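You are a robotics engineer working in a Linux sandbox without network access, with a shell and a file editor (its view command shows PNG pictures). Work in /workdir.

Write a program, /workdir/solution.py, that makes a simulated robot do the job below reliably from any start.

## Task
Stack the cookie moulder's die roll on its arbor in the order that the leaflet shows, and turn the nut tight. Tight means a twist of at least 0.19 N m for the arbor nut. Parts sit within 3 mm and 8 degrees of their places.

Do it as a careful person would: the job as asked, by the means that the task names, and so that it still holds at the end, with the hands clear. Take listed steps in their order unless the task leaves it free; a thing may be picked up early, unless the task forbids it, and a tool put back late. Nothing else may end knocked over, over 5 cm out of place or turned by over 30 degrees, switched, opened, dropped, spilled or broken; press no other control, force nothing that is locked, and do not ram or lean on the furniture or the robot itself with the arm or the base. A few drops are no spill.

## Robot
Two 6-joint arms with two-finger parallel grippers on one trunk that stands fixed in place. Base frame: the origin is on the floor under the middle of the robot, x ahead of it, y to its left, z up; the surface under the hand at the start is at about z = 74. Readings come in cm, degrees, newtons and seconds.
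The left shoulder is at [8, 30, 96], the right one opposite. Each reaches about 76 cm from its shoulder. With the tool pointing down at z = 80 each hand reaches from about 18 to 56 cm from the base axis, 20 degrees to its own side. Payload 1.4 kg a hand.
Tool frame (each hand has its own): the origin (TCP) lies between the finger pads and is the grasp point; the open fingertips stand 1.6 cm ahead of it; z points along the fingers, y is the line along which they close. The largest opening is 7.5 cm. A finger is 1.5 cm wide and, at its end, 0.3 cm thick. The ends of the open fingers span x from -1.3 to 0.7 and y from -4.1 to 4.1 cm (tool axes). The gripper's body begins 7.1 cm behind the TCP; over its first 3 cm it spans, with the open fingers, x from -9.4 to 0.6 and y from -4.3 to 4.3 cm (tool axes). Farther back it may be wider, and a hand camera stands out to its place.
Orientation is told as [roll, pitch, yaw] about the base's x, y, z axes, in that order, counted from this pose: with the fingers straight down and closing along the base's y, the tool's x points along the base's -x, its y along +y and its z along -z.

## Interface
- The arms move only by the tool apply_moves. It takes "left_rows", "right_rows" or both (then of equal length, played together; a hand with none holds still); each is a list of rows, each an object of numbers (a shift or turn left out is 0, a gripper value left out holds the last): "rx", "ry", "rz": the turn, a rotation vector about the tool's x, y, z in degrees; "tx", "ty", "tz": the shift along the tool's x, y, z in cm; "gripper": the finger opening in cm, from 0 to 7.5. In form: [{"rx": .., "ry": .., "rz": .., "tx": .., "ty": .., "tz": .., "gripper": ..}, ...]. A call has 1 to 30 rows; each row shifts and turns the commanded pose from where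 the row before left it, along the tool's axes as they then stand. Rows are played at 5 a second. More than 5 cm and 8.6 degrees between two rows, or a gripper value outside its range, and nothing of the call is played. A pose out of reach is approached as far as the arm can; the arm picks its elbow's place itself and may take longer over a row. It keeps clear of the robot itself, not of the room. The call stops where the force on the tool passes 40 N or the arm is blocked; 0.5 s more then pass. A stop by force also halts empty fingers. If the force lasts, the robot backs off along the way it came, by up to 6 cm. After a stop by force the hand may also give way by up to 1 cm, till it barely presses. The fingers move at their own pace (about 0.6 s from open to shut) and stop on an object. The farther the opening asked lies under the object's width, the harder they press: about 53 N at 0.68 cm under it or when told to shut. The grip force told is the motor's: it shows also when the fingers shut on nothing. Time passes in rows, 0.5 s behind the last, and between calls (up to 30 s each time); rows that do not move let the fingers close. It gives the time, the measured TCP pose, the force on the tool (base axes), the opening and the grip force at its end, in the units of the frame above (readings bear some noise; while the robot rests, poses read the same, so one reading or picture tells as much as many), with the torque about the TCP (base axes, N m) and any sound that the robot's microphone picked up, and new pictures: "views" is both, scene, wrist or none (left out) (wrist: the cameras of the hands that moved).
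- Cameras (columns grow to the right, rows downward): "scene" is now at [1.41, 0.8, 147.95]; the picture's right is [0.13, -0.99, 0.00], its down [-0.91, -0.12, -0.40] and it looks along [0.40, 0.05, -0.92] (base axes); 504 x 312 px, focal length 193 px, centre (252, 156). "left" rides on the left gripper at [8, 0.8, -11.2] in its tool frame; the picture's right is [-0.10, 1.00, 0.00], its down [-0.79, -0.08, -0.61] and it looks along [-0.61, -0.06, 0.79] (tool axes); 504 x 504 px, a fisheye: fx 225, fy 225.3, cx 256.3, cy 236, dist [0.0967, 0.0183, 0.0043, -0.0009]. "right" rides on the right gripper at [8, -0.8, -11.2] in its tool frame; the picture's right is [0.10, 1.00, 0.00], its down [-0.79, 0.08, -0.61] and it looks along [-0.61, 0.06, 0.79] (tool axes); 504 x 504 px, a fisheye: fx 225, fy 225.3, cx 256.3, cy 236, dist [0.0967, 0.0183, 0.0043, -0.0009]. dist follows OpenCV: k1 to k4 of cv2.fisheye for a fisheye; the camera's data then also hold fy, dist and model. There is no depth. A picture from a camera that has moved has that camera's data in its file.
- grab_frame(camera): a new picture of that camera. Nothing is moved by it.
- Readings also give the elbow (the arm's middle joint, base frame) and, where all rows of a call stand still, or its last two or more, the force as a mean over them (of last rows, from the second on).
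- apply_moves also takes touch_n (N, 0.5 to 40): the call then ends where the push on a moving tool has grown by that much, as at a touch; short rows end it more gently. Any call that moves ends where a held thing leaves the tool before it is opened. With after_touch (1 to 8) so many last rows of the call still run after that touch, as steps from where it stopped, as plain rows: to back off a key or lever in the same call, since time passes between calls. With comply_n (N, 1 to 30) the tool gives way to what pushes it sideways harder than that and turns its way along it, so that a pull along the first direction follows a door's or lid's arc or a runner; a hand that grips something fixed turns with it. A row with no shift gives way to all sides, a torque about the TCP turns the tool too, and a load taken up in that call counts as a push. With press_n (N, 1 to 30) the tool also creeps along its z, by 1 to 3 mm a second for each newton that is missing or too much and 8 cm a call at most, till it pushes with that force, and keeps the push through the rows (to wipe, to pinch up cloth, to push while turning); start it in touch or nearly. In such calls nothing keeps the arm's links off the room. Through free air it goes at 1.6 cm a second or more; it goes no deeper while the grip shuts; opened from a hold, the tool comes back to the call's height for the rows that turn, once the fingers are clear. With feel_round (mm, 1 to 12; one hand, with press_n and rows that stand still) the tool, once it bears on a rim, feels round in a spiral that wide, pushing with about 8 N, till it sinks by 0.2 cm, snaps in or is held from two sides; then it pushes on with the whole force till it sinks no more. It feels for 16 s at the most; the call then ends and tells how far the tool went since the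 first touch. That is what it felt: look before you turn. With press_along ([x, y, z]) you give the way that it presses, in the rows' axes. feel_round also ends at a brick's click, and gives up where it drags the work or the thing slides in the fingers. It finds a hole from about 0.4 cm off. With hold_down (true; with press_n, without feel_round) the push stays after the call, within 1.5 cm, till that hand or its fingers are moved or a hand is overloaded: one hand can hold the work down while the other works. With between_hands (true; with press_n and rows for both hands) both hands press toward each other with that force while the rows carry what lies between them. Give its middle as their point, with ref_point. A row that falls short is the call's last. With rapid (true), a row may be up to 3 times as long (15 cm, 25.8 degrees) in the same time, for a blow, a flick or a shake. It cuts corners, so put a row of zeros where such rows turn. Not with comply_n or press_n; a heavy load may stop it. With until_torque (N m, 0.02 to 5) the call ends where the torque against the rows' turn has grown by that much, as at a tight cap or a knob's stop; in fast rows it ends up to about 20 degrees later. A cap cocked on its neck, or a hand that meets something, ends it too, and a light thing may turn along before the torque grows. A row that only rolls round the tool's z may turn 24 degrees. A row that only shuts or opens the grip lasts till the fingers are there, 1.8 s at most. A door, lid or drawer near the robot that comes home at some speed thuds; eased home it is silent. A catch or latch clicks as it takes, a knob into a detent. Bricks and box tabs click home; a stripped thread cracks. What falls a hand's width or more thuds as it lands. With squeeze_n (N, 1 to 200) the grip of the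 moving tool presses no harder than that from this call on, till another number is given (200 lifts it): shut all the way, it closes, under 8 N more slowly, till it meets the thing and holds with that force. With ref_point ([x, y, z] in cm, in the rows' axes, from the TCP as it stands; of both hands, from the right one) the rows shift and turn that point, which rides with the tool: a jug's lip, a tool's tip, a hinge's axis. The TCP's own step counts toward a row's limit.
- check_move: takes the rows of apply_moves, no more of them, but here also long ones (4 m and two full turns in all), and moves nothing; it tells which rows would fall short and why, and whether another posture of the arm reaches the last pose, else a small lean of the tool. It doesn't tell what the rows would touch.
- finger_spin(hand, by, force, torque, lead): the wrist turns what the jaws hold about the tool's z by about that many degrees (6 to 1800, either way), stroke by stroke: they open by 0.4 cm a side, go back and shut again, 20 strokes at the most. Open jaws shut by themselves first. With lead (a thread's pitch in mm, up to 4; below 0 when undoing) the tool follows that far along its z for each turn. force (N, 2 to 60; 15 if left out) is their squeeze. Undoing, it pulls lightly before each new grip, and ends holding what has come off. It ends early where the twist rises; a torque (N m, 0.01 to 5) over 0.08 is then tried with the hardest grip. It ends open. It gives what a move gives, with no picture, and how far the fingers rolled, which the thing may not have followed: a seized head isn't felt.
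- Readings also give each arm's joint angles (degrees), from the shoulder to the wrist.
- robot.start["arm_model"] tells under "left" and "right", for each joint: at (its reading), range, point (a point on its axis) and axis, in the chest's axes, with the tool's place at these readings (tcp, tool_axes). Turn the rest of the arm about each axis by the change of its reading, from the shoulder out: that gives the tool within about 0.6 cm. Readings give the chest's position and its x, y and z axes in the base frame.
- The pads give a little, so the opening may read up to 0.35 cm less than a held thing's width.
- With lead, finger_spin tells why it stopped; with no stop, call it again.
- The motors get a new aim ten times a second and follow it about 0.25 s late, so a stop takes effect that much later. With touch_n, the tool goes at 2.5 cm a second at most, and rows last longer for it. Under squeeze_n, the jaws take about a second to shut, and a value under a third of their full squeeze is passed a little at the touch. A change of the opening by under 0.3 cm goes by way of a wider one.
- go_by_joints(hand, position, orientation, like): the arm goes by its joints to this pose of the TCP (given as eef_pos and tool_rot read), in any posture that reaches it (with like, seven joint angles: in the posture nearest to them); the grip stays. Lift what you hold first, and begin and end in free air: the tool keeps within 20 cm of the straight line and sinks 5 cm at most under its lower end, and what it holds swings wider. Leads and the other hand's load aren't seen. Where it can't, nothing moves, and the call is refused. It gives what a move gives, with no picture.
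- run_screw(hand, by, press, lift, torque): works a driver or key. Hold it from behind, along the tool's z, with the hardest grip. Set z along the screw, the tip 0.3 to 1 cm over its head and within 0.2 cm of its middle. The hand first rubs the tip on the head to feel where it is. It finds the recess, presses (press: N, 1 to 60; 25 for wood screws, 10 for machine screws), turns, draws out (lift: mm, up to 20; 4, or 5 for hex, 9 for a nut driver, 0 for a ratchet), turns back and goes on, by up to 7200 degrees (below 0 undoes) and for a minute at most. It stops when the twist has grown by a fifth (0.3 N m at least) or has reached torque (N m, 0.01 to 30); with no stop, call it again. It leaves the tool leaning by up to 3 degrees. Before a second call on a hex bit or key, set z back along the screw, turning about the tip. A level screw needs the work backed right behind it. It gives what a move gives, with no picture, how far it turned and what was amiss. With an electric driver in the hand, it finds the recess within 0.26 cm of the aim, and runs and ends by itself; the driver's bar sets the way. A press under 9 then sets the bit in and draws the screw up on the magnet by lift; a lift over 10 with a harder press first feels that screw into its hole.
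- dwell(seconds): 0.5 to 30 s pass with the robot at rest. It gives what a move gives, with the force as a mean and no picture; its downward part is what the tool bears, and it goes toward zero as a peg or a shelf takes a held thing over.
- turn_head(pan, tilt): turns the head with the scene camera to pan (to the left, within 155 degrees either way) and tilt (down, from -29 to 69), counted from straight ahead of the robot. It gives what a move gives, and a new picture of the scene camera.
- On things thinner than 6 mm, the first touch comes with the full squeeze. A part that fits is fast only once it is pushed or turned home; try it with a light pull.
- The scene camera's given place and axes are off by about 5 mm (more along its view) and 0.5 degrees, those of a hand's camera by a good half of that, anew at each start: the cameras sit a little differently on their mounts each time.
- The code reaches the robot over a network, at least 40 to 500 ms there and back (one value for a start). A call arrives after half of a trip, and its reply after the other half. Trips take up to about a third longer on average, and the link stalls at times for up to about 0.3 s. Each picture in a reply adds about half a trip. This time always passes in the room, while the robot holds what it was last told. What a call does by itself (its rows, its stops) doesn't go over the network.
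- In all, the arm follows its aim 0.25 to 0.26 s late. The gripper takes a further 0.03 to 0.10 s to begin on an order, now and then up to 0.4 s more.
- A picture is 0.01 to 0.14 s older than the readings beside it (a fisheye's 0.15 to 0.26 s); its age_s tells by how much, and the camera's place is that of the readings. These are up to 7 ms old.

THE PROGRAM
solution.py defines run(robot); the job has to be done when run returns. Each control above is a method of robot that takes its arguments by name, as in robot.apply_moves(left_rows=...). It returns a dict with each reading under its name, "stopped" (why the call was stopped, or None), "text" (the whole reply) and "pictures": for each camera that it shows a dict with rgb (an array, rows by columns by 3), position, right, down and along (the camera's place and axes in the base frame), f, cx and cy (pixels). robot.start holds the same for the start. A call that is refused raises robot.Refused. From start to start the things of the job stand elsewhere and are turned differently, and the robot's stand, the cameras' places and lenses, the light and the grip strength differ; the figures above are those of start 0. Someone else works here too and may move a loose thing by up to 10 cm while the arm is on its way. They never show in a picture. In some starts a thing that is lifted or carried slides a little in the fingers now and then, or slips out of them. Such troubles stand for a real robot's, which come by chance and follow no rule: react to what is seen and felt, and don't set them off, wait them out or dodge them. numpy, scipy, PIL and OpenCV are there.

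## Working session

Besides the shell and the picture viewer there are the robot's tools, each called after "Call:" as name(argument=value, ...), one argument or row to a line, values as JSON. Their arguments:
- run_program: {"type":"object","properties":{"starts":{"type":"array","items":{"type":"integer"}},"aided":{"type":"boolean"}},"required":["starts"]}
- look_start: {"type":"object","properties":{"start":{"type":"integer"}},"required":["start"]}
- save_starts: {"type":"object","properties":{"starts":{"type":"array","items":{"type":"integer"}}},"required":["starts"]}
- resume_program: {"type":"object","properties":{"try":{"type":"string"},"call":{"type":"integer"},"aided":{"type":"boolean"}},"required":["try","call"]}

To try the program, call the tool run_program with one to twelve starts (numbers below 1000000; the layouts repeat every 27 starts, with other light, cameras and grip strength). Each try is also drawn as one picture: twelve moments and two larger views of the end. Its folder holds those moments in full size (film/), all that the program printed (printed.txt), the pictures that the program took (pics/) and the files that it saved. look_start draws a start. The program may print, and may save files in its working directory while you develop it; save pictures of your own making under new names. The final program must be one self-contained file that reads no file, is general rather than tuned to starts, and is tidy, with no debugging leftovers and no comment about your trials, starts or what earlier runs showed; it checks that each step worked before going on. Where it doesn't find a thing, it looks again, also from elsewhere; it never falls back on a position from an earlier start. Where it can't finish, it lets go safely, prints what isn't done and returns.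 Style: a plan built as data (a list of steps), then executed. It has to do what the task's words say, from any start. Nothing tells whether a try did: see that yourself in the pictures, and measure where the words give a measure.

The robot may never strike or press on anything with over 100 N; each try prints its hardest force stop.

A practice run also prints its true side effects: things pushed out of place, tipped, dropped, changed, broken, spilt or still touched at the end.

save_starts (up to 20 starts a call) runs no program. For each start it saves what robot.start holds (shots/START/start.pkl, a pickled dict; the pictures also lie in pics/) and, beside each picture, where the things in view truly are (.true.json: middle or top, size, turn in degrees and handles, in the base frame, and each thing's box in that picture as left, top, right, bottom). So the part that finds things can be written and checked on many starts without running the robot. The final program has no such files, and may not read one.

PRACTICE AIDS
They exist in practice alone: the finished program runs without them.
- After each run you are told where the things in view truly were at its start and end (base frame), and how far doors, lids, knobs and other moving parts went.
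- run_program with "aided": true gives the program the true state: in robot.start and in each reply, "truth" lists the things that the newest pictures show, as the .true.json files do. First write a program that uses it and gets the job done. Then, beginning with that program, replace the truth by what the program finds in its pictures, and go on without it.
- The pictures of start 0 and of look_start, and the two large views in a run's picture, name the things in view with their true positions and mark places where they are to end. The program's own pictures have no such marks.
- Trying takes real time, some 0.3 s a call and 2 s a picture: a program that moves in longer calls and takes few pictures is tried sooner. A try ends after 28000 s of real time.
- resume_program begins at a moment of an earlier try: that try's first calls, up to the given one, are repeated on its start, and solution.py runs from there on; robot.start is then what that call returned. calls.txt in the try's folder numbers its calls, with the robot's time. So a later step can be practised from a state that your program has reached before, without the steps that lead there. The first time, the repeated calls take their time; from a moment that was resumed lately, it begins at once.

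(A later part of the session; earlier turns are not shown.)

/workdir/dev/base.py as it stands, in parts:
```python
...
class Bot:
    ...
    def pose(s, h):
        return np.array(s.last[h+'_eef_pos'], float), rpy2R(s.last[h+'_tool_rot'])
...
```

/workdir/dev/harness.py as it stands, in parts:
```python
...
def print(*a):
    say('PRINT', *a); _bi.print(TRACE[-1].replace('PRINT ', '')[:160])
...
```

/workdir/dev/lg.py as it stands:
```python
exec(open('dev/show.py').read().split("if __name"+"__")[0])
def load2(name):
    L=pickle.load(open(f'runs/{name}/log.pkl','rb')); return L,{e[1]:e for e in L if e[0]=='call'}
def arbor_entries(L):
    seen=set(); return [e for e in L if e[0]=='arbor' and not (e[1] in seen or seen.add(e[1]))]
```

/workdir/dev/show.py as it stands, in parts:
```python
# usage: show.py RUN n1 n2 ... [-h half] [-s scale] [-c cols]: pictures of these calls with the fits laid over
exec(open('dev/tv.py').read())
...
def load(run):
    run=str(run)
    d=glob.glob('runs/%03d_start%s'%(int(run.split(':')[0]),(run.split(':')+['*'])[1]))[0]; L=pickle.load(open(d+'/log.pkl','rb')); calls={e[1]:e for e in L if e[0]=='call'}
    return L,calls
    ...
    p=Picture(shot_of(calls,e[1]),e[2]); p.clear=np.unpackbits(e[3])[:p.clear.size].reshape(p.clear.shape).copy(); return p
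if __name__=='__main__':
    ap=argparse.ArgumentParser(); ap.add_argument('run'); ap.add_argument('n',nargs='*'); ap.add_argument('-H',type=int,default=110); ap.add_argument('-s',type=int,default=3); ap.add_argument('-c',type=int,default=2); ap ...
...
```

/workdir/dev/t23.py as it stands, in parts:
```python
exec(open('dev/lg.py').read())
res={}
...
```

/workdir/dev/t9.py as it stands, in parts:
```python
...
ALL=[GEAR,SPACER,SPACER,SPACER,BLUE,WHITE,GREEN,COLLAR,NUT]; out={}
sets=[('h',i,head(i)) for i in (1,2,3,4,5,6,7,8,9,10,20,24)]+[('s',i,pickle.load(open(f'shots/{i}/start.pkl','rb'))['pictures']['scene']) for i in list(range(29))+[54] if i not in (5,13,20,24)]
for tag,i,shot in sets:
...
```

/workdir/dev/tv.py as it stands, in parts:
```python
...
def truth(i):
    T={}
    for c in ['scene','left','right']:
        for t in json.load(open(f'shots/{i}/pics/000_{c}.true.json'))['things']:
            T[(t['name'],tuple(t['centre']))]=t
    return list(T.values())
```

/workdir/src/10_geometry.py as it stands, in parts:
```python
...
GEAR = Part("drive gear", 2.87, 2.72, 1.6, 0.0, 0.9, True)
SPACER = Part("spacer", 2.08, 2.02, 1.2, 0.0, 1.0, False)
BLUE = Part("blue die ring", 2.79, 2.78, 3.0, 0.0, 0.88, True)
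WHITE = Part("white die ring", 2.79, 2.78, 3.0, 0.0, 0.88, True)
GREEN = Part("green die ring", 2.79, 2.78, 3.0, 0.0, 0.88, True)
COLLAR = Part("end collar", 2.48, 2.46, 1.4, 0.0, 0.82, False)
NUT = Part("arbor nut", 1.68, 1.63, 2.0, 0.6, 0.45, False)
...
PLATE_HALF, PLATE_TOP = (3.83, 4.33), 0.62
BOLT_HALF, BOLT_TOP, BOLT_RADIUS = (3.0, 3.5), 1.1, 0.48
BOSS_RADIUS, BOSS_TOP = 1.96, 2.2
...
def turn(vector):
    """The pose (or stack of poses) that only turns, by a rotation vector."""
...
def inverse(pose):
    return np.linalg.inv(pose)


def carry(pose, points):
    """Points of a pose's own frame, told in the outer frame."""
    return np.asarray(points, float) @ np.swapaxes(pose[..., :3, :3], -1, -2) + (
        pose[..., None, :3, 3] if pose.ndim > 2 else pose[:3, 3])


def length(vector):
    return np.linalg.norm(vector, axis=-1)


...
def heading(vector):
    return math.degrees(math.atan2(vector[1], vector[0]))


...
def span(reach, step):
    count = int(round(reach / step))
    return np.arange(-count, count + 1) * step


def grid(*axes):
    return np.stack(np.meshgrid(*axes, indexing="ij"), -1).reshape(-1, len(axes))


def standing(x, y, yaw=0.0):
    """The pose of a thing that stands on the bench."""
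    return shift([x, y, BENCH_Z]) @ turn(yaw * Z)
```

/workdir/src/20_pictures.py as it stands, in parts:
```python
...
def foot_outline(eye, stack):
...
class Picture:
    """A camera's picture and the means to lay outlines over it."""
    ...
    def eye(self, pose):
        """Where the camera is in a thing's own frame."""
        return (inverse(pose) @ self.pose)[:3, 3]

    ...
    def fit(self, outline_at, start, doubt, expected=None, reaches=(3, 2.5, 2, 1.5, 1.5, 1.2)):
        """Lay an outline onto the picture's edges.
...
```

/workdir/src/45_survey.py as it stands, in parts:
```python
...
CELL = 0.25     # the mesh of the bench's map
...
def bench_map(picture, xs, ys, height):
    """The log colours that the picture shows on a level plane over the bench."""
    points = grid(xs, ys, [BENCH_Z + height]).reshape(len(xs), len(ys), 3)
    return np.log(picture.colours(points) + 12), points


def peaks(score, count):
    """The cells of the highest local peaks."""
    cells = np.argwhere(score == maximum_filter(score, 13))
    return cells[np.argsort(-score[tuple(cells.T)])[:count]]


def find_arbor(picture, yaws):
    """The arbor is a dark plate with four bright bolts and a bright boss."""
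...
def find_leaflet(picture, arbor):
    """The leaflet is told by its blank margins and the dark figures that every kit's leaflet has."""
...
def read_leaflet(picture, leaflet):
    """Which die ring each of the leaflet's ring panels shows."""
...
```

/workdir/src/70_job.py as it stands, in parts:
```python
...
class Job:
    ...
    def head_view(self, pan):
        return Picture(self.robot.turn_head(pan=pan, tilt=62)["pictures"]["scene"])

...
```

```bash
cd /workdir; cat > dev/t30.py <<'EOF'
exec(open('dev/lg.py').read())
import glob,os,json
def shot_of(p):
    p=dict(p); 
    if p['rgb'].ndim<3: p['rgb']=cv2.imdecode(p['rgb'],1)
    return p
def heads(name):
    L=pickle.load(open(f'runs/{name}/log.pkl','rb'))
    return [(e[1],e[3],shot_of(e[4]['pictures']['scene'])) for e in L if e[0]=='call' and e[2]=='turn_head']
if __name__=='__main__':
  for name in sys.argv[1:]:
    H=heads(name)
    for n,k,shot in (H[:11] if '128' in name else H[:1]):
        p=Picture(shot); a0=find_arbor(p,np.arange(-90,90,5)); lf=find_leaflet(p,a0.pose); a=find_arbor(p,heading(lf.pose[:2,0])+span(4,2)); r=read_leaflet(p,lf.pose)
        rel=inverse(a.pose)@lf.pose
        print(name,n,k['pan'],'a0 %.2f'%a0.found,a0.pose[:2,3].round(1),'a %.2f'%a.found,a.pose[:2,3].round(1),'%.0f'%heading(a.pose[:2,0]),'leaf %.2f'%lf.found,rel[:2,3].round(1),r and [v.name[:1] for v in r.values()])
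EOF
head -30 dev/show.py; python3 dev/t30.py $(ls runs | grep -E '^01[46]')
```

```text
# usage: show.py RUN n1 n2 ... [-h half] [-s scale] [-c cols]: pictures of these calls with the fits laid over
exec(open('dev/tv.py').read())
import argparse
def load(run):
    run=str(run)
    d=glob.glob('runs/%03d_start%s'%(int(run.split(':')[0]),(run.split(':')+['*'])[1]))[0]; L=pickle.load(open(d+'/log.pkl','rb')); calls={e[1]:e for e in L if e[0]=='call'}
    return L,calls
def shot_of(calls,n):
    k=max(m for m in calls if m<=n and calls[m][4].get('pictures'))
    s=dict(next(iter(calls[k][4]['pictures'].values()))); s['rgb']=cv2.imdecode(s['rgb'],1); return s
def pic_of(calls,e):
    p=Picture(shot_of(calls,e[1]),e[2]); p.clear=np.unpackbits(e[3])[:p.clear.size].reshape(p.clear.shape).copy(); return p
if __name__=='__main__':
    ap=argparse.ArgumentParser(); ap.add_argument('run'); ap.add_argument('n',nargs='*'); ap.add_argument('-H',type=int,default=110); ap.add_argument('-s',type=int,default=3); ap.add_argument('-c',type=int,default=2); ap.add_argument('-r',action='store_true'); a=ap.parse_args()
    tiles=[]; cache={}
    for tag in a.n:
        run=a.run+':'+tag.split(':')[0] if ':' in tag else a.run; n=int(tag.split(':')[-1])
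        if run not in cache: cache[run]=load(run)
        L,calls=cache[run]
        es=[e for e in L if e[0] in('part','arbor') and e[1]==n]; items=[]
        if not es:
            p=Picture(shot_of(calls,n)); tiles.append(label(draw(p,[],carry(p.pose,[0,0,10]),a.H,a.s),tag)); continue
        for e in es:
            p=pic_of(calls,e); T=e[6][0]; eye=p.eye(T)
            if e[0]=='part': items.append((part_outline(PARTS[e[4]],eye),T)); c=T[:3,3]
            else: st=[PARTS[k] for k in e[4]]; items+=[(foot_outline(eye,st),T),(top_outline(eye,st),T)]; c=carry(T,[0,0,14])
        tiles.append(label(draw(p,[] if a.r else items,c,a.H,a.s),tag))
    tile(tiles,min(a.c,len(tiles)))
014_start16 7 0 a0 1.11 [52.3  6.4] a 1.11 [52.3  6.4] -0 leaf 0.58 [13.5 -2.2] ['b', 'w', 'g']
014_start24 7 0 a0 0.71 [ 44.5 -28.2] a 0.92 [ 44.4 -28.2] -46 leaf 0.55 [13. -3.] ['b', 'w', 'g']
014_start5 7 0 a0 0.96 [52.8  0. ] a 0.96 [52.8  0. ] 0 leaf 0.59 [13.2 -3. ] ['b', 'w', 'g']
014_start6 7 0 a0 1.06 [53.1  0.1] a 1.07 [53.1  0.1] 0 leaf 0.59 [13.2 -2.3] ['b', 'w', 'g']
016_start109 7 0 a0 1.16 [46.7  1.6] a 1.16 [46.7  1.6] 0 leaf 0.58 [12.  -2.7] ['b', 'w', 'g']
016_start112 7 0 a0 0.98 [47.  -4.3] a 0.98 [47.  -4.3] 0 leaf 0.59 [13.5 -2. ] ['b', 'w', 'g']
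016_start119 7 0 a0 0.94 [57.1 -7.9] a 0.95 [57.1 -8. ] -1 leaf 0.59 [13.5 -1.9] ['b', 'w', 'g']
016_start121 7 0 a0 0.62 [65.2 -6.7] a 0.40 [65.1 -6.7] 6 leaf 0.23 [ 5.6 15.6] None
016_start125 7 0 a0 1.13 [47.9  6.7] a 1.13 [47.9  6.7] -0 leaf 0.59 [13.8 -2. ] ['b', 'w', 'g']
016_start128 7 0 a0 0.68 [ 45.7 -53.1] a 0.44 [ 45.5 -53.3] -37 leaf 0.32 [20.5  2.5] None
016_start128 8 -25 a0 0.62 [ 46.  -53.1] a 0.34 [ 45.9 -53.2] -37 leaf 0.29 [26.7  4.6] None
016_start128 9 25 a0 0.73 [ 45.4 -53.2] a 0.74 [ 45.4 -53.2] 44 leaf 0.23 [  6.3 -14.7] None
016_start128 10 -55 a0 0.63 [ 46.5 -53.3] a 0.38 [ 60.9 -35.5] -50 leaf 0.26 [ 25.2 -13.4] None
016_start128 11 55 a0 0.41 [72.8 40.2] a 0.40 [72.5 40.2] -4 leaf 0.22 [ 27.5 -18.8] None
016_start128 12 0 a0 0.67 [ 45.7 -53.1] a 0.47 [ 45.5 -53.2] -38 leaf 0.32 [20.5  2.6] None
016_start128 13 -25 a0 0.72 [ 46.  -53.2] a 0.32 [ 59.5 -37.2] -53 leaf 0.28 [25.5 -6.5] None
016_start128 14 25 a0 0.84 [ 45.5 -53.2] a 0.85 [ 45.4 -53.2] 44 leaf 0.23 [  6.4 -14.4] None
016_start128 15 -55 a0 0.63 [ 46.6 -53.3] a 0.38 [ 60.9 -35.5] -49 leaf 0.26 [ 25.  -13.8] None
016_start128 16 55 a0 0.40 [69.8  7.1] a 0.73 [ 44.4 -28.4] -47 leaf 0.19 [ 3.3 43.1] None
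016_start128 17 0 a0 0.94 [ 44.9 -28. ] a 0.94 [ 44.9 -28. ] -45 leaf 0.55 [13.  -1.2] ['b', 'w', 'g']
016_start129 7 0 a0 0.98 [51.9  6.5] a 0.98 [51.9  6.5] 0 leaf 0.59 [15.6 -2.1] ['b', 'w', 'g']
016_start134 7 0 a0 1.03 [52.8 11.1] a 1.02 [52.8 11.1] 1 leaf 0.58 [15.5 -3.3] ['b', 'w', 'g']
```

```bash
cd /workdir; grep -n -E '^#(24[0-9]|25[0-9]|26[0-9]|27[0-9]|28[0-9]) ' runs/016_start128/trace.txt | cut -d: -f2- | cut -c1-150
```

```text
#240 435s   fit arbor nut 0.92 d [ 0.22 -0.05 -0.2 ] [ 0.  -0.4 -0. ]
#241 437s   glide 1 [ 45.6 -37.7  78.4] err [-0.07 -0.17 -0.  ] [-0.  -0.1 -0.2] F [-3.5  1.2  0.9] w 5.59
#242 438s   fit arbor nut 0.87 d [ 0.04  0.04 -0.05] [-0.   0.1 -0. ]
#243 440s   glide 1 [ 46.5 -37.7  76.1] err [-0.02 -0.07  0.01] [ 0.  -0.3 -0. ] F [-5.5  0.5  2.2] w 5.59
#243 440s   settle 0 [ 46.5 -37.7  76. ] err [-0.02 -0.07  0.11] [ 0.  -0.3 -0. ] F [-5.5  0.5  2.2] w 5.59
#244 442s   grip 0.00 3.29 32.00 F [-1.3  0.   1. ]
#245 444s   glide 1 [ 45.  -37.7  82.3] err [-0.14  0.15 -0.25] [0.1 0.3 0.1] F [ 3.6 -0.6 -2.5] w 3.29
#246 449s   sweep right 4 [ 44.5 -28.1  98.5] err [ 0.03 -0.09 -0.3 ] F [-6.8  0.1 -3. ] w 3.29
#247 450s   fit arbor nut 0.83 d [-0.15  0.05 -0.21] [-0.3 -0.1  0. ]
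#247 450s   fit arbor False 0.75 tip d [-0.05  0.14  0.01] [ 0.2 -0.1  0.2]
#247 450s   corr right [ 1.3  0.8 -0.2  0.4  0.1 -1.1] [0.5 0.1 0.3]
#248 452s   glide 1 [ 44.6 -28.   96.7] err [-0.14 -0.08 -0.01] [-0.1  0.1 -0.1] F [ 3.   1.9 -0.8] w 3.29
#251 455s   settle 3 [ 44.6 -28.   96.5] err [0.01 0.03 0.01] [-0.   0.1  0.3] F [-1.7  0.4 -0.9] w 3.29
#252 457s   glide 1 [ 44.6 -28.   95.2] err [ 0.08 -0.02  0.61] [ 0.  -0.4 -0.1] F [1.9 0.8 7.6] w 3.29
#253 458s   glide 1 [ 44.6 -28.   95.2] err [0.07 0.04 0.6 ] [ 0.1 -0.3  0.2] F [1.8 0.4 7.7] w 3.29
#254 460s   glide 1 [ 44.8 -28.   95.2] err [-0.12  0.03  0.58] [ 0.1 -0.3  0.1] F [-0.7  0.4  6.8] w 3.29
#255 462s   glide 1 [ 44.6 -27.8  95.2] err [ 0.08 -0.06  0.62] [ 0.1 -0.4  0.1] F [ 1.8 -1.4  6.9] w 3.29
#256 463s   glide 1 [ 44.4 -28.   95.2] err [ 0.25 -0.    0.65] [ 0.1 -1.2  0.1] F [ 3.3 -0.1  3.5] w 3.29
#257 465s   glide 1 [ 44.6 -28.2  95.2] err [0.09 0.15 0.6 ] [ 0.1 -0.6  0.1] F [-2.1  0.2  1.9] w 3.29
#257 465s PRINT put on the part of panel 10: the nut does not go onto the stud
#257 465s RECOVER {'keep_hold': True}
#259 467s   glide 1 [ 44.7 -28.1  97.6] err [-0.05 -0.01  0.01] [-0.   0.2  0. ] F [-3.2 -0.1 -3.3] w 3.29
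#259 467s STEP 12 put on the part of panel 10
#260 468s   sweep right 2 [ 44.5 -28.   98.6] err [-0.11  0.06 -0.46] F [-4.3 -0.7 -2.6] w 3.29
#261 470s   fit arbor nut 0.79 d [ 0.08  0.   -0.05] [-0.1 -0.3  0. ]
#261 470s   fit arbor False 0.72 tip d [-0.05 -0.05  0.06] [-0.1 -0.1 -0. ]
#261 470s   corr right [ 1.4  0.9 -0.2  0.4 -0.  -1.1] [0.6 0.1 0.3]
#262 472s   glide 1 [ 44.5 -28.1  96.7] err [-0.1  -0.06 -0.13] [-0.1  0.6  0. ] F [ 1.   0.2 -0.2] w 3.29
#269 478s   settle 7 [ 44.5 -28.1  96.5] err [ 0.01 -0.02 -0.02] [ 0.2  0.1 -0.1] F [4.1 0.  0.3] w 3.29
#270 480s   glide 1 [ 44.5 -28.1  95.2] err [0.03 0.04 0.47] [ 0.2 -0.3 -0.2] F [1.5 0.9 7.2] w 3.29
#272 485s   grip 5.56 5.59 0.00 F [-2.3 -0.9 -1.8]
#274 490s   glide 1 [ 44.5 -28.1  99.2] err [0.2  0.   0.24] [ 0.3 -0.8  0.2] F [-4.2  0.7 -2.9] w 5.59
#275 491s   fit arbor False 0.76 tip d [-0.01 -0.07 -0.18] [ 0.1 -0.2 -0.1]
#275 491s   corr right [ 1.5  1.  -0.3  0.6  0.1 -1.2] [0.7 0.2 0.5]
#275 491s   SEAT arbor nut 0.89 dh 1.10
#275 491s STEP 13 turn the nut tight
#276 493s   sweep right 2 [ 43.  -28.1  98.7] err [ 0.11 -0.01  0.21] F [ 6.2 -0.3  3.1] w 5.59
#277 494s   fit arbor False 0.74 tip d [-0.03  0.05  0.14] [-0.1 -0.1  0.2]
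#277 494s   corr right [ 1.4  1.1 -0.3  0.6 -0.  -1.1] [0.7 0.1 0.4]
#277 494s   SEAT arbor nut 0.82 dh 1.09
#278 495s   grip 4.86 4.88 0.10 F [ 2.9 -0.1  2. ]
#279 497s   sweep right 3 [ 44.7 -28.1  98.1] err [ 0.13 -0.13 -0.03] F [ 0.4 -0.4  1.4] w 4.88
#280 498s   fit arbor False 0.70 tip d [-0.03  0.08 -0.06] [-0.   0.   0.2]
#280 498s   corr right [ 1.3  1.  -0.2  0.6  0.  -0.9] [0.7 0.1 0.4]
#281 500s   glide 1 [ 44.5 -28.   95.2] err [ 0.07 -0.06  0.11] [ 0.  -0.1 -0.2] F [ 0.  -0.3  1.3] w 4.88
#282 501s   settle 1 [ 44.5 -28.   95.1] err [ 0.04 -0.04  0.09] [ 0.  -0.1 -0.2] F [0.4 0.4 1.6] w 4.88
#283 505s   stroke 4.86 err [ 0.07  0.07 -0.09] [-0.2 -0.  -0.1] F [-4.5  0.3 -1.3] T [-0.06 -0.08 -0.07] w 4.88
#284 512s   stroke 0 err [ 0.26 -0.36 -0.08] [-1.4 -0.7  0.5] F [-2.1 -1.1 -0.7] T [-0.08  0.42  0.11] w 3.26
#285 518s   stroke 4.86 err [0.1  0.05 0.04] [-0.2 -0.1 -0. ] F [-4.7  0.  -1.8] T [ 0.03 -0.07 -0.07] w 4.85
#286 528s   stroke 0 err [ 0.23 -0.38  0.04] [-1.  -0.7  0.1] F [-5.4 -2.6 -0.5] T [-0.01  0.03  0.1 ] w 3.26
#287 534s   stroke 4.86 err [ 0.05  0.06 -0.03] [ 0.1 -0.  -0.1] F [-6.   0.9 -2.2] T [-0.06 -0.03 -0.08] w 4.85
#288 542s   stroke 0 err [ 0.27 -0.39 -0.03] [-1.  -0.4  0.2] F [-6.1 -2.  -0.2] T [ 0.07 -0.06  0.12] w 3.29
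#289 549s   stroke 4.86 err [ 0.01 -0.01  0.03] [0.  0.1 0.1] F [-4.7  0.5 -2.3] T [-0.03 -0.03 -0.08] w 4.88
```

```bash
cd /workdir; python3 - <<'EOF'
import cv2,numpy as np
a=[cv2.imread(p) for p in ('runs/016_start128/pics/009_scene.png','runs/016_start128/pics/010_scene.png','runs/016_start121/pics/009_scene.png','runs/016_start121/pics/010_scene.png')]
cv2.imwrite('v/a.png',cv2.resize(np.vstack([np.hstack(a[:2]),np.hstack(a[2:])]),None,fx=1.6,fy=1.6,interpolation=cv2.INTER_CUBIC))
EOF
for d in runs/01[46]*; do echo -n "$d: "; awk '/STEP 12/{f=1} /STEP 13/{f=0} f' $d/trace.txt | grep -A1 settle | grep glide | tail -n +1 | awk -F'err' '{print $2}' | awk -F']' '{printf "%s] ", $1}'; echo; done
```

```text
runs/014_start16:  [ 0.28 -0.05  0.27] 
runs/014_start24:  [0.05 0.08 0.15] 
runs/014_start5:  [0.08 0.15 0.18] 
runs/014_start6:  [0.1  0.3  0.13] 
runs/016_start109:  [-0.12 -0.08  0.36] 
runs/016_start112:  [ 0.04 -0.04  0.86] 
runs/016_start119:  [-0.07  0.08  0.27] 
runs/016_start121:  [0.01 0.03 0.85] 
runs/016_start125:  [-0.11 -0.12  0.19] 
runs/016_start128:  [ 0.08 -0.02  0.61]  [0.03 0.04 0.47] 
runs/016_start129:  [-0.13 -0.05  0.2 ] 
runs/016_start134:  [-0.14 -0.14  0.24] 
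```

View /workdir/v/a.png

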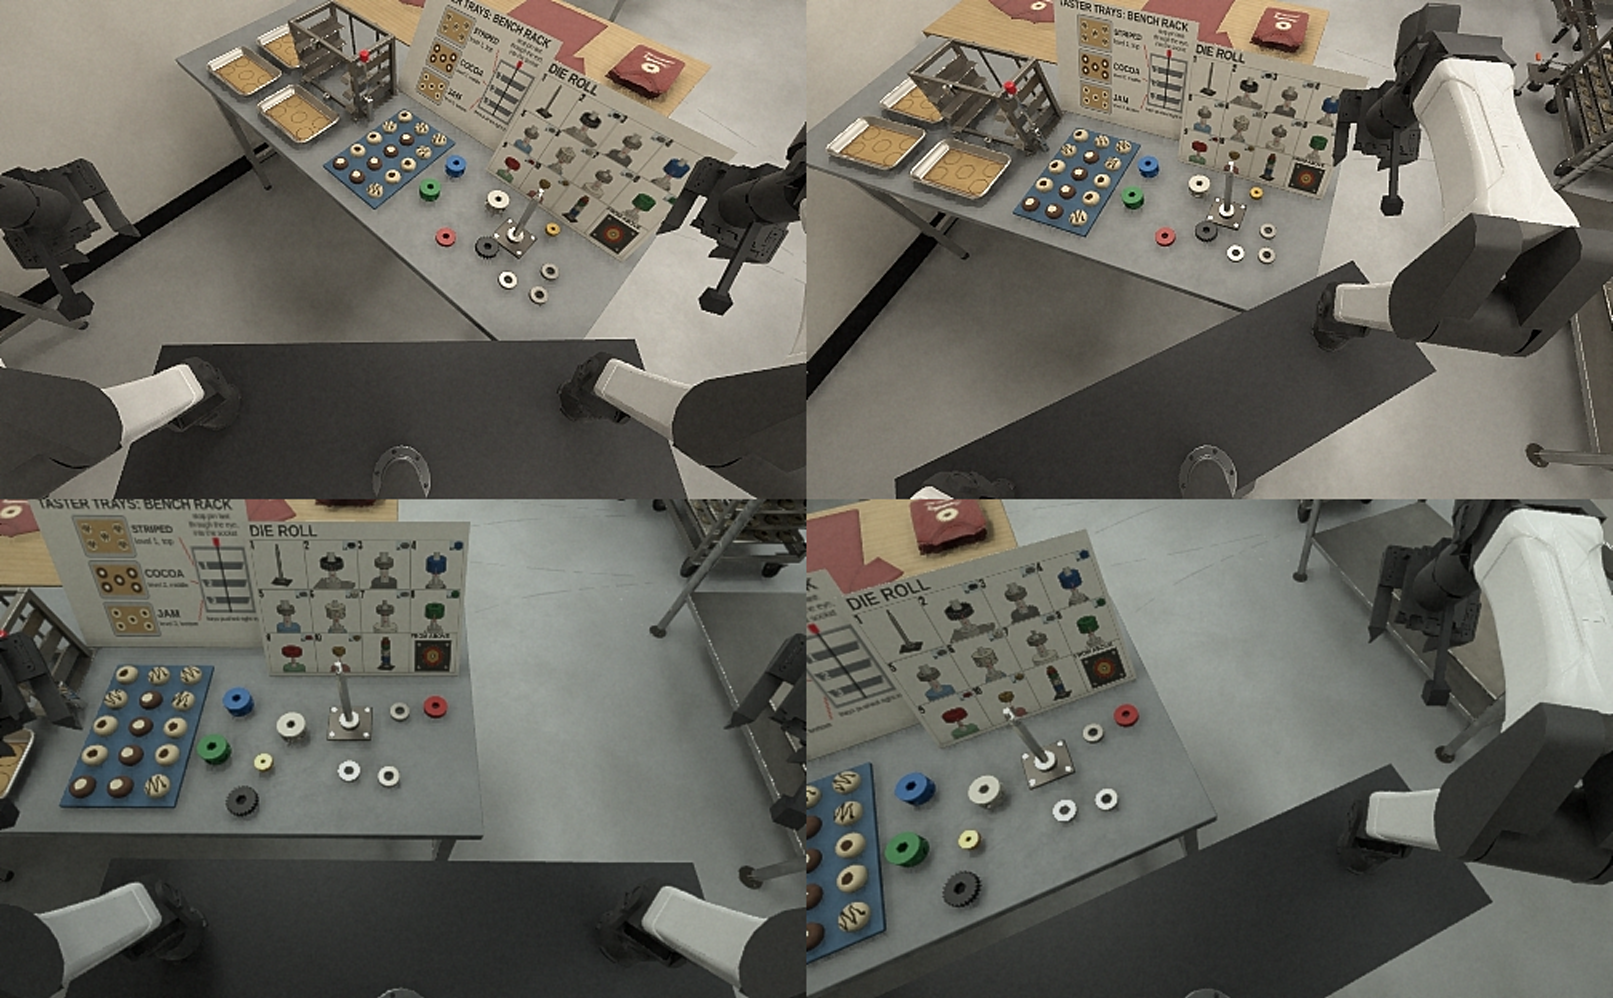

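```bash
cd /workdir; cat dev/t7.py | head -20; cat dev/tv.py | head -20; cat > dev/t31.py <<'EOF'
exec(open('dev/t30.py').read().split("if __name"+"__")[0])
def cands(picture, yaws, n=12):
    colours, points = bench_map(picture, np.arange(15, 85, CELL), np.arange(-65, 65, CELL), PLATE_TOP + 0.3)
    grey, steps, scores = np.ascontiguousarray(colours.min(-1)), span(6.5, CELL), []
    for yaw in yaws:
        local = np.abs(carry(turn(-yaw * Z), grid(steps, steps, [0]))[:, :2])
        bright = (length(local - BOLT_HALF) < BOLT_RADIUS + 0.1) | (length(local) < BOSS_RADIUS - 0.2)
        model = np.where(bright, 0.6, np.where((local < PLATE_HALF).all(-1), -0.4, 0)).reshape(len(steps), -1)
        model = cv2.GaussianBlur(model.astype(np.float32), (0, 0), 1)
        scores.append(np.pad(cv2.matchTemplate(grey, model, cv2.TM_CCOEFF_NORMED), len(steps) // 2))
    scores, fits = np.array(scores), []
    for row, column in peaks(scores.max(0), n):
        start = standing(*points[row, column, :2], yaws[np.argmax(scores[:, row, column])])
        pose = picture.fit(lambda eye: foot_outline(eye, []), start, (0.01, 0.01, 2, 1, 1, 0.01), reaches=(1.5, 1.2, 1.2)).pose
        edges = picture.scores(foot_outline(picture.eye(pose), []), pose[None], 0.5)[0]
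        fits.append((pose,scores[:, row, column].max(),edges))
    return fits
for name,ns in (('016_start128',5),('016_start121',2)):
    for n,k,shot in heads(name)[:ns]:
        print(name,k['pan'],' | '.join('%s %.0f %.2f %.2f'%(p[:2,3].round(),heading(p[:2,0]),s,e) for p,s,e in cands(Picture(shot),np.arange(-90,90,5),8)))
EOF
python3 dev/t31.py
```

```text
exec(open('dev/show.py').read().split("if __name__")[0])
def head(i):
    L=pickle.load(open(f'runs/011_start{i}/log.pkl','rb')); calls={e[1]:e for e in L if e[0]=='call'}; return shot_of(calls,99)
if __name__=='__main__':
    tiles=[]
    for i in (1,3,5,10,20,24):
        p=Picture(head(i)); g=grid(55-span(36,.15),-span(38,.15)+(0 if i<20 else -20),[74.6]).reshape(481,-1,3)
        tiles.append(label(np.ascontiguousarray(np.clip(p.colours(g),0,255).astype(np.uint8)),str(i)))
    tile(tiles,3)
import sys; sys.path.insert(0,'dev')
import glob,pickle,time,json
from PIL import Image
exec(''.join(open(f).read() for f in sorted(glob.glob('src/[1-4]*.py'))))
np.set_printoptions(suppress=True,linewidth=170,precision=2)
def rd(r,h):
    T=shift(r[h+'_eef_pos']); T[:3,:3]=Rotation.from_euler('xyz',r[h+'_tool_rot'],degrees=True).as_matrix(); return T@FINGERS_DOWN
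def draw(pic,items,centre=None,half=60,s=3):
    im=cv2.resize(np.clip(pic.rgb,0,255).astype(np.uint8),None,fx=s,fy=s,interpolation=cv2.INTER_CUBIC)
    for o,T in items:
        P=carry(T,o.points)
        for u,k in zip(pic.pixels(P),pic.sees(P)): cv2.circle(im,tuple(np.round(u*s+(s-1)/2).astype(int)),1,(255,0,255) if k else (0,255,255),-1)
    if centre is not None:
        u=np.clip(np.round(pic.pixels(centre)*s).astype(int),0,504*s); h=half*s; im=np.pad(im,((h,h),(h,h),(0,0)))[u[1]:u[1]+2*h,u[0]:u[0]+2*h]
    return np.ascontiguousarray(im[::-1,::-1]) if pic.bend is not None else im
def tile(ts,cols,out='v/a.png'):
    ts=list(ts)
    while len(ts)%cols: ts.append(ts[0]*0)
    Image.fromarray(np.vstack([np.hstack(ts[j:j+cols]) for j in range(0,len(ts),cols)])).save(out)
def label(im,t):
016_start128 0 [ 46. -53.] 44 0.50 0.18 | [ 59. -37.] 45 0.40 -0.02 | [66. 12.] 30 0.39 0.00 | [75.  3.] 34 0.37 -0.08 | [71.  8.] 34 0.37 -0.21 | [ 68. -29.] 25 0.37 -0.03 | [ 45. -28.] -45 0.36 0.57 | [ 59. -47.] -75 0.34 0.00
016_start128 -25 [ 46. -53.] 44 0.51 0.11 | [ 59. -37.] 44 0.40 -0.04 | [71.  8.] 45 0.38 -0.11 | [66. 13.] 37 0.37 0.02 | [ 69. -29.] 25 0.36 -0.05 | [76.  3.] 35 0.36 -0.17 | [ 59. -47.] -74 0.34 0.00 | [ 71. -33.] 41 0.34 -0.05
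016_start128 25 [ 45. -53.] 45 0.48 0.25 | [75.  3.] 44 0.39 -0.06 | [66. 13.] 40 0.39 -0.02 | [ 58. -38.] 59 0.38 -0.03 | [70.  8.] 44 0.38 -0.03 | [77. 45.] -10 0.35 0.01 | [ 68. -29.] 19 0.35 -0.06 | [70. 18.] 44 0.34 0.03
016_start128 -55 [ 47. -53.] 45 0.51 0.12 | [ 61. -36.] 45 0.40 0.05 | [ 69. -29.] 30 0.36 0.00 | [72.  8.] 37 0.36 -0.15 | [76.  2.] 44 0.36 -0.08 | [66. 12.] 30 0.35 0.05 | [ 60. -47.] -70 0.34 0.01 | [ 72. -34.] 45 0.34 0.02
016_start128 55 [71.  7.] 34 0.39 -0.24 | [75.  3.] 44 0.38 -0.03 | [76. 45.] -20 0.37 -0.09 | [65. 12.] 30 0.37 -0.03 | [73. 40.] -1 0.35 0.06 | [ 68. -29.] 10 0.34 0.02 | [ 44. -28.] -44 0.32 0.62 | [70. 17.] 46 0.31 -0.01
016_start121 0 [65. -7.] 86 0.49 0.13 | [54. 55.] -37 0.48 0.05 | [48. 55.] 82 0.42 -0.10 | [41. 55.] 85 0.42 -0.03 | [34. 55.] 76 0.39 0.04 | [64. 27.] 60 0.38 -0.04 | [47. 11.] -0 0.38 0.65 | [70. 25.] 81 0.37 -0.02
016_start121 -25 [66. -6.] 49 0.48 -0.03 | [48. 11.] -1 0.39 0.66 | [64. 16.] -89 0.38 0.07 | [70. 26.] 86 0.37 0.08 | [64. 28.] 60 0.37 -0.06 | [48. 55.] 82 0.36 -0.04 | [70. 15.] 75 0.35 0.01 | [35. 55.] 80 0.34 -0.10
```

Call:
save_starts(
  starts=[1000,1001,1002,1003,1004,1005,1006,1007,1008,1009,1010,1011,1012,1013,1014,1015,1016,1017,1018,1019],
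)

```text
shots/1000: start.pkl, pics/000_scene.true.json, pics/000_right.true.json, pics/000_left.true.json
shots/1001: start.pkl, pics/000_scene.true.json, pics/000_right.true.json, pics/000_left.true.json
shots/1002: start.pkl, pics/000_scene.true.json, pics/000_right.true.json, pics/000_left.true.json
shots/1003: start.pkl, pics/000_scene.true.json, pics/000_right.true.json, pics/000_left.true.json
shots/1004: start.pkl, pics/000_scene.true.json, pics/000_right.true.json, pics/000_left.true.json
shots/1005: start.pkl, pics/000_scene.true.json, pics/000_right.true.json, pics/000_left.true.json
shots/1006: start.pkl, pics/000_scene.true.json, pics/000_right.true.json, pics/000_left.true.json
shots/1007: start.pkl, pics/000_scene.true.json, pics/000_right.true.json, pics/000_left.true.json
shots/1008: start.pkl, pics/000_scene.true.json, pics/000_right.true.json, pics/000_left.true.json
shots/1009: start.pkl, pics/000_scene.true.json, pics/000_right.true.json, pics/000_left.true.json
shots/1010: start.pkl, pics/000_scene.true.json, pics/000_right.true.json, pics/000_left.true.json
shots/1011: start.pkl, pics/000_scene.true.json, pics/000_right.true.json, pics/000_left.true.json
shots/1012: start.pkl, pics/000_scene.true.json, pics/000_right.true.json, pics/000_left.true.json
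shots/1013: start.pkl, pics/000_scene.true.json, pics/000_right.true.json, pics/000_left.true.json
shots/1014: start.pkl, pics/000_scene.true.json, pics/000_right.true.json, pics/000_left.true.json
shots/1015: start.pkl, pics/000_scene.true.json, pics/000_right.true.json, pics/000_left.true.json
shots/1016: start.pkl, pics/000_scene.true.json, pics/000_right.true.json, pics/000_left.true.json
shots/1017: start.pkl, pics/000_scene.true.json, pics/000_right.true.json, pics/000_left.true.json
shots/1018: start.pkl, pics/000_scene.true.json, pics/000_right.true.json, pics/000_left.true.json
shots/1019: start.pkl, pics/000_scene.true.json, pics/000_right.true.json, pics/000_left.true.json
```

Call:
save_starts(
  starts=[1020,1021,1022,1023,1024,1025,1026,1027,1028,1029,1030,1031,1032,1033,1034,1035,1036,1037,1038,1039],
)

```text
shots/1020: start.pkl, pics/000_scene.true.json, pics/000_right.true.json, pics/000_left.true.json
shots/1021: start.pkl, pics/000_scene.true.json, pics/000_right.true.json, pics/000_left.true.json
shots/1022: start.pkl, pics/000_scene.true.json, pics/000_right.true.json, pics/000_left.true.json
shots/1023: start.pkl, pics/000_scene.true.json, pics/000_right.true.json, pics/000_left.true.json
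shots/1024: start.pkl, pics/000_scene.true.json, pics/000_right.true.json, pics/000_left.true.json
shots/1025: start.pkl, pics/000_scene.true.json, pics/000_right.true.json, pics/000_left.true.json
shots/1026: start.pkl, pics/000_scene.true.json, pics/000_right.true.json, pics/000_left.true.json
shots/1027: start.pkl, pics/000_scene.true.json, pics/000_right.true.json, pics/000_left.true.json
shots/1028: start.pkl, pics/000_scene.true.json, pics/000_right.true.json, pics/000_left.true.json
shots/1029: start.pkl, pics/000_scene.true.json, pics/000_right.true.json, pics/000_left.true.json
shots/1030: start.pkl, pics/000_scene.true.json, pics/000_right.true.json, pics/000_left.true.json
shots/1031: start.pkl, pics/000_scene.true.json, pics/000_right.true.json, pics/000_left.true.json
shots/1032: start.pkl, pics/000_scene.true.json, pics/000_right.true.json, pics/000_left.true.json
shots/1033: start.pkl, pics/000_scene.true.json, pics/000_right.true.json, pics/000_left.true.json
shots/1034: start.pkl, pics/000_scene.true.json, pics/000_right.true.json, pics/000_left.true.json
shots/1035: start.pkl, pics/000_scene.true.json, pics/000_right.true.json, pics/000_left.true.json
shots/1036: start.pkl, pics/000_scene.true.json, pics/000_right.true.json, pics/000_left.true.json
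shots/1037: start.pkl, pics/000_scene.true.json, pics/000_right.true.json, pics/000_left.true.json
shots/1038: start.pkl, pics/000_scene.true.json, pics/000_right.true.json, pics/000_left.true.json
shots/1039: start.pkl, pics/000_scene.true.json, pics/000_right.true.json, pics/000_left.true.json
```

```bash
cd /workdir; ls shots | wc -l; sed -n 20,40p dev/tv.py; cat dev/ed.py; cat > dev/t32.py <<'EOF'
exec(open('dev/t30.py').read().split("if __name"+"__")[0])
from multiprocessing import Pool
ALL=[GEAR,SPACER,SPACER,SPACER,BLUE,WHITE,GREEN,COLLAR,NUT]
def rank(i):
    shot=pickle.load(open(f'shots/{i}/start.pkl','rb'))['pictures']['scene']; picture=Picture(shot)
    tr=[t for t in truth(i) if t['name']=='arbor']
    if not tr: return i,'no arbor in view'
    c=tr[0]['centre'][:2]; yaws=np.arange(-90,90,5); out=[]
    colours, points = bench_map(picture, np.arange(15, 85, CELL), np.arange(-65, 65, CELL), PLATE_TOP + 0.3)
    grey, steps = np.ascontiguousarray(colours.min(-1)), span(6.5, CELL)
    for plate in (-0.4,-0.2,-0.1,0):
        scores=[]
        for yaw in yaws:
            local = np.abs(carry(turn(-yaw * Z), grid(steps, steps, [0]))[:, :2])
            bright = (length(local - BOLT_HALF) < BOLT_RADIUS + 0.1) | (length(local) < BOSS_RADIUS - 0.2)
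            model = np.where(bright, 0.6, np.where((local < PLATE_HALF).all(-1), plate, 0)).reshape(len(steps), -1)
            model = cv2.GaussianBlur(model.astype(np.float32), (0, 0), 1)
            scores.append(np.pad(cv2.matchTemplate(grey, model, cv2.TM_CCOEFF_NORMED), len(steps) // 2))
        scores=np.array(scores); P=peaks(scores.max(0),200)
        r=[k for k,(a,b) in enumerate(P) if length(points[a,b,:2]-c)<2.5]
        out.append(r[0] if r else -1)
    return i,out
if __name__=='__main__':
    cv2.setNumThreads(1)
    with Pool(4) as p: R=p.map(rank,sorted(int(d) for d in os.listdir('shots')))
    print([r for r in R if r[1]!=[0,0,0,0]])
EOF
nproc; python3 -c "
import json;print([t['name'] for t in (lambda d:d if isinstance(d,list) else d.get('things',d))(json.load(open('shots/1000/pics/000_scene.true.json')))])"
```

```text
70
def label(im,t):
    cv2.putText(im,t,(3,14),0,.45,(0,0,0),3); cv2.putText(im,t,(3,14),0,.45,(255,255,0),1); return im
PARTS={p.name:p for p in (GEAR,SPACER,BLUE,WHITE,GREEN,COLLAR,NUT)}
def truth(i):
    T={}
    for c in ['scene','left','right']:
        for t in json.load(open(f'shots/{i}/pics/000_{c}.true.json'))['things']:
            T[(t['name'],tuple(t['centre']))]=t
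    return list(T.values())
def edit(p,pairs):
    s=open(p).read()
    for a,b in pairs:
        assert s.count(a)>=1,(p,a)
        s=s.replace(a,b)
    open(p,'w').write(s)
def block(p,start,end,new):
    s=open(p).read(); a=s.index(start); b=s.index(end,a) if end else len(s); open(p,'w').write(s[:a]+new+s[b:])
2
['drive gear', 'spacer', 'blue die ring', 'spacer', 'white die ring', 'spacer', 'green die ring', 'end collar', 'arbor nut', 'jam cookie', 'jam cookie', 'striped cookie', 'striped cookie', 'cocoa cookie', 'cocoa cookie', 'cocoa cookie']
```

```bash
cd /workdir; python3 -c "
import json
d=json.load(open('shots/1000/pics/000_scene.true.json'));print(list(d));print(d['things'][0]); print({k:v for k,v in d.items() if k!='things'})" | cut -c1-900; python3 - <<'EOF'
import pickle
L=pickle.load(open('/workdir/dev/layouts.pkl','rb')); print(sorted(L)); print([(i,L[i][0][:2,3].round(1).tolist()) for i in (0,27,54,1,28)])
EOF
```

```text
['time_s', 'things']
{'name': 'drive gear', 'centre': [36.9, 5.5, 74.8], 'size': [5.7, 5.8, 1.6], 'yaw': -56.0, 'tilt': 0, 'foot_top_z': [74.0, 75.6], 'box': [239, 182, 256, 200]}
{'time_s': 0.0}
[0, 1, 2, 3, 4, 5, 6, 7, 8, 9, 10, 11, 12, 14, 15, 16, 17, 18, 19, 20, 21, 22, 23, 24, 25, 26, 27, 28, 54]
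[(0, [46.6, -13.7]), (27, [47.4, -14.1]), (54, [48.2, -13.9]), (1, [46.8, 0.9]), (28, [46.5, 1.6])]
```

```bash
cd /workdir; python3 - <<'EOF'
s=open('dev/t32.py').read()
s=s.replace("""    tr=[t for t in truth(i) if t['name']=='arbor']
    if not tr: return i,'no arbor in view'
    c=tr[0]['centre'][:2];""","""    LY=pickle.load(open('dev/layouts.pkl','rb'))
    if i%27 not in LY: return i,'?'
    c=LY[i%27][0][:2,3];""").replace("<2.5]","<3.5]").replace("Pool(4)","Pool(2)")
open('dev/t32.py','w').write(s)
EOF
time python3 dev/t32.py
```

```text
[(0, [0, 5, 90, -1]), (1, [1, 0, 1, 116]), (2, [3, 0, 0, 23]), (3, [1, 0, 0, 0]), (4, [4, 4, 9, 101]), (5, [8, 4, 7, 99]), (6, [1, 1, 1, 77]), (7, [0, 3, 26, 145]), (8, [0, 0, 3, 127]), (9, [2, 1, 3, 96]), (11, [4, 31, 173, -1]), (12, [0, 0, 0, 26]), (13, '?'), (14, [1, 0, 0, 30]), (15, [0, 0, 0, 20]), (17, [0, 0, 0, 5]), (18, [1, 3, 25, 122]), (19, [0, 2, 19, 130]), (20, [8, 4, 0, 1]), (22, [0, 0, 0, 3]), (23, [1, 0, 6, 128]), (24, [7, 3, 2, 5]), (25, [1, 1, 8, 126]), (27, [0, 25, 197, -1]), (28, [0, 0, 3, 70]), (54, [0, 15, 177, -1]), (1000, [0, 0, 0, 35]), (1001, [2, 0, 0, 1]), (1002, [0, 0, 0, 7]), (1003, [1, 1, 4, 109]), (1004, [2, 2, 23, 106]), (1005, [1, 3, 25, 121]), (1006, [1, 3, 42, 129]), (1007, [0, 0, 3, 106]), (1008, [2, 1, 1, 4]), (1009, [1, 0, 0, 32]), (1010, [3, 15, 125, -1]), (1011, [0, 0, 0, 29]), (1012, '?'), (1013, [0, 0, 0, 94]), (1014, [0, 0, 16, 147]), (1015, [1, 0, 0, 2]), (1016, [1, 0, 0, 12]), (1017, [0, 2, 5, 122]), (1018, [1, 1, 5, 109]), (1019, [45, 3, 0, 1]), (1020, [0, 0, 0, 2]), (1021, [4, 7, 38, 129]), (1022, [0, 3, 16, 129]), (1023, [4, 3, 0, 3]), (1024, [3, 2, 4, 50]), (1025, [1, 0, 1, 12]), (1026, [0, 21, 174, -1]), (1027, [1, 2, 54, 144]), (1028, [1, 0, 0, 77]), (1029, [4, 0, 0, 0]), (1030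, [4, 6, 32, 135]), (1031, [1, 0, 0, 40]), (1032, [3, 2, 15, 109]), (1033, [1, 1, 15, 133]), (1034, [5, 3, 4, 13]), (1035, [1, 0, 1, 3]), (1036, [1, 0, 0, 1]), (1037, [2, 5, 86, 143]), (1038, [0, 0, 1, 73]), (1039, '?')]
real	0m15.712s
user	0m28.798s
sys	0m0.968s
```

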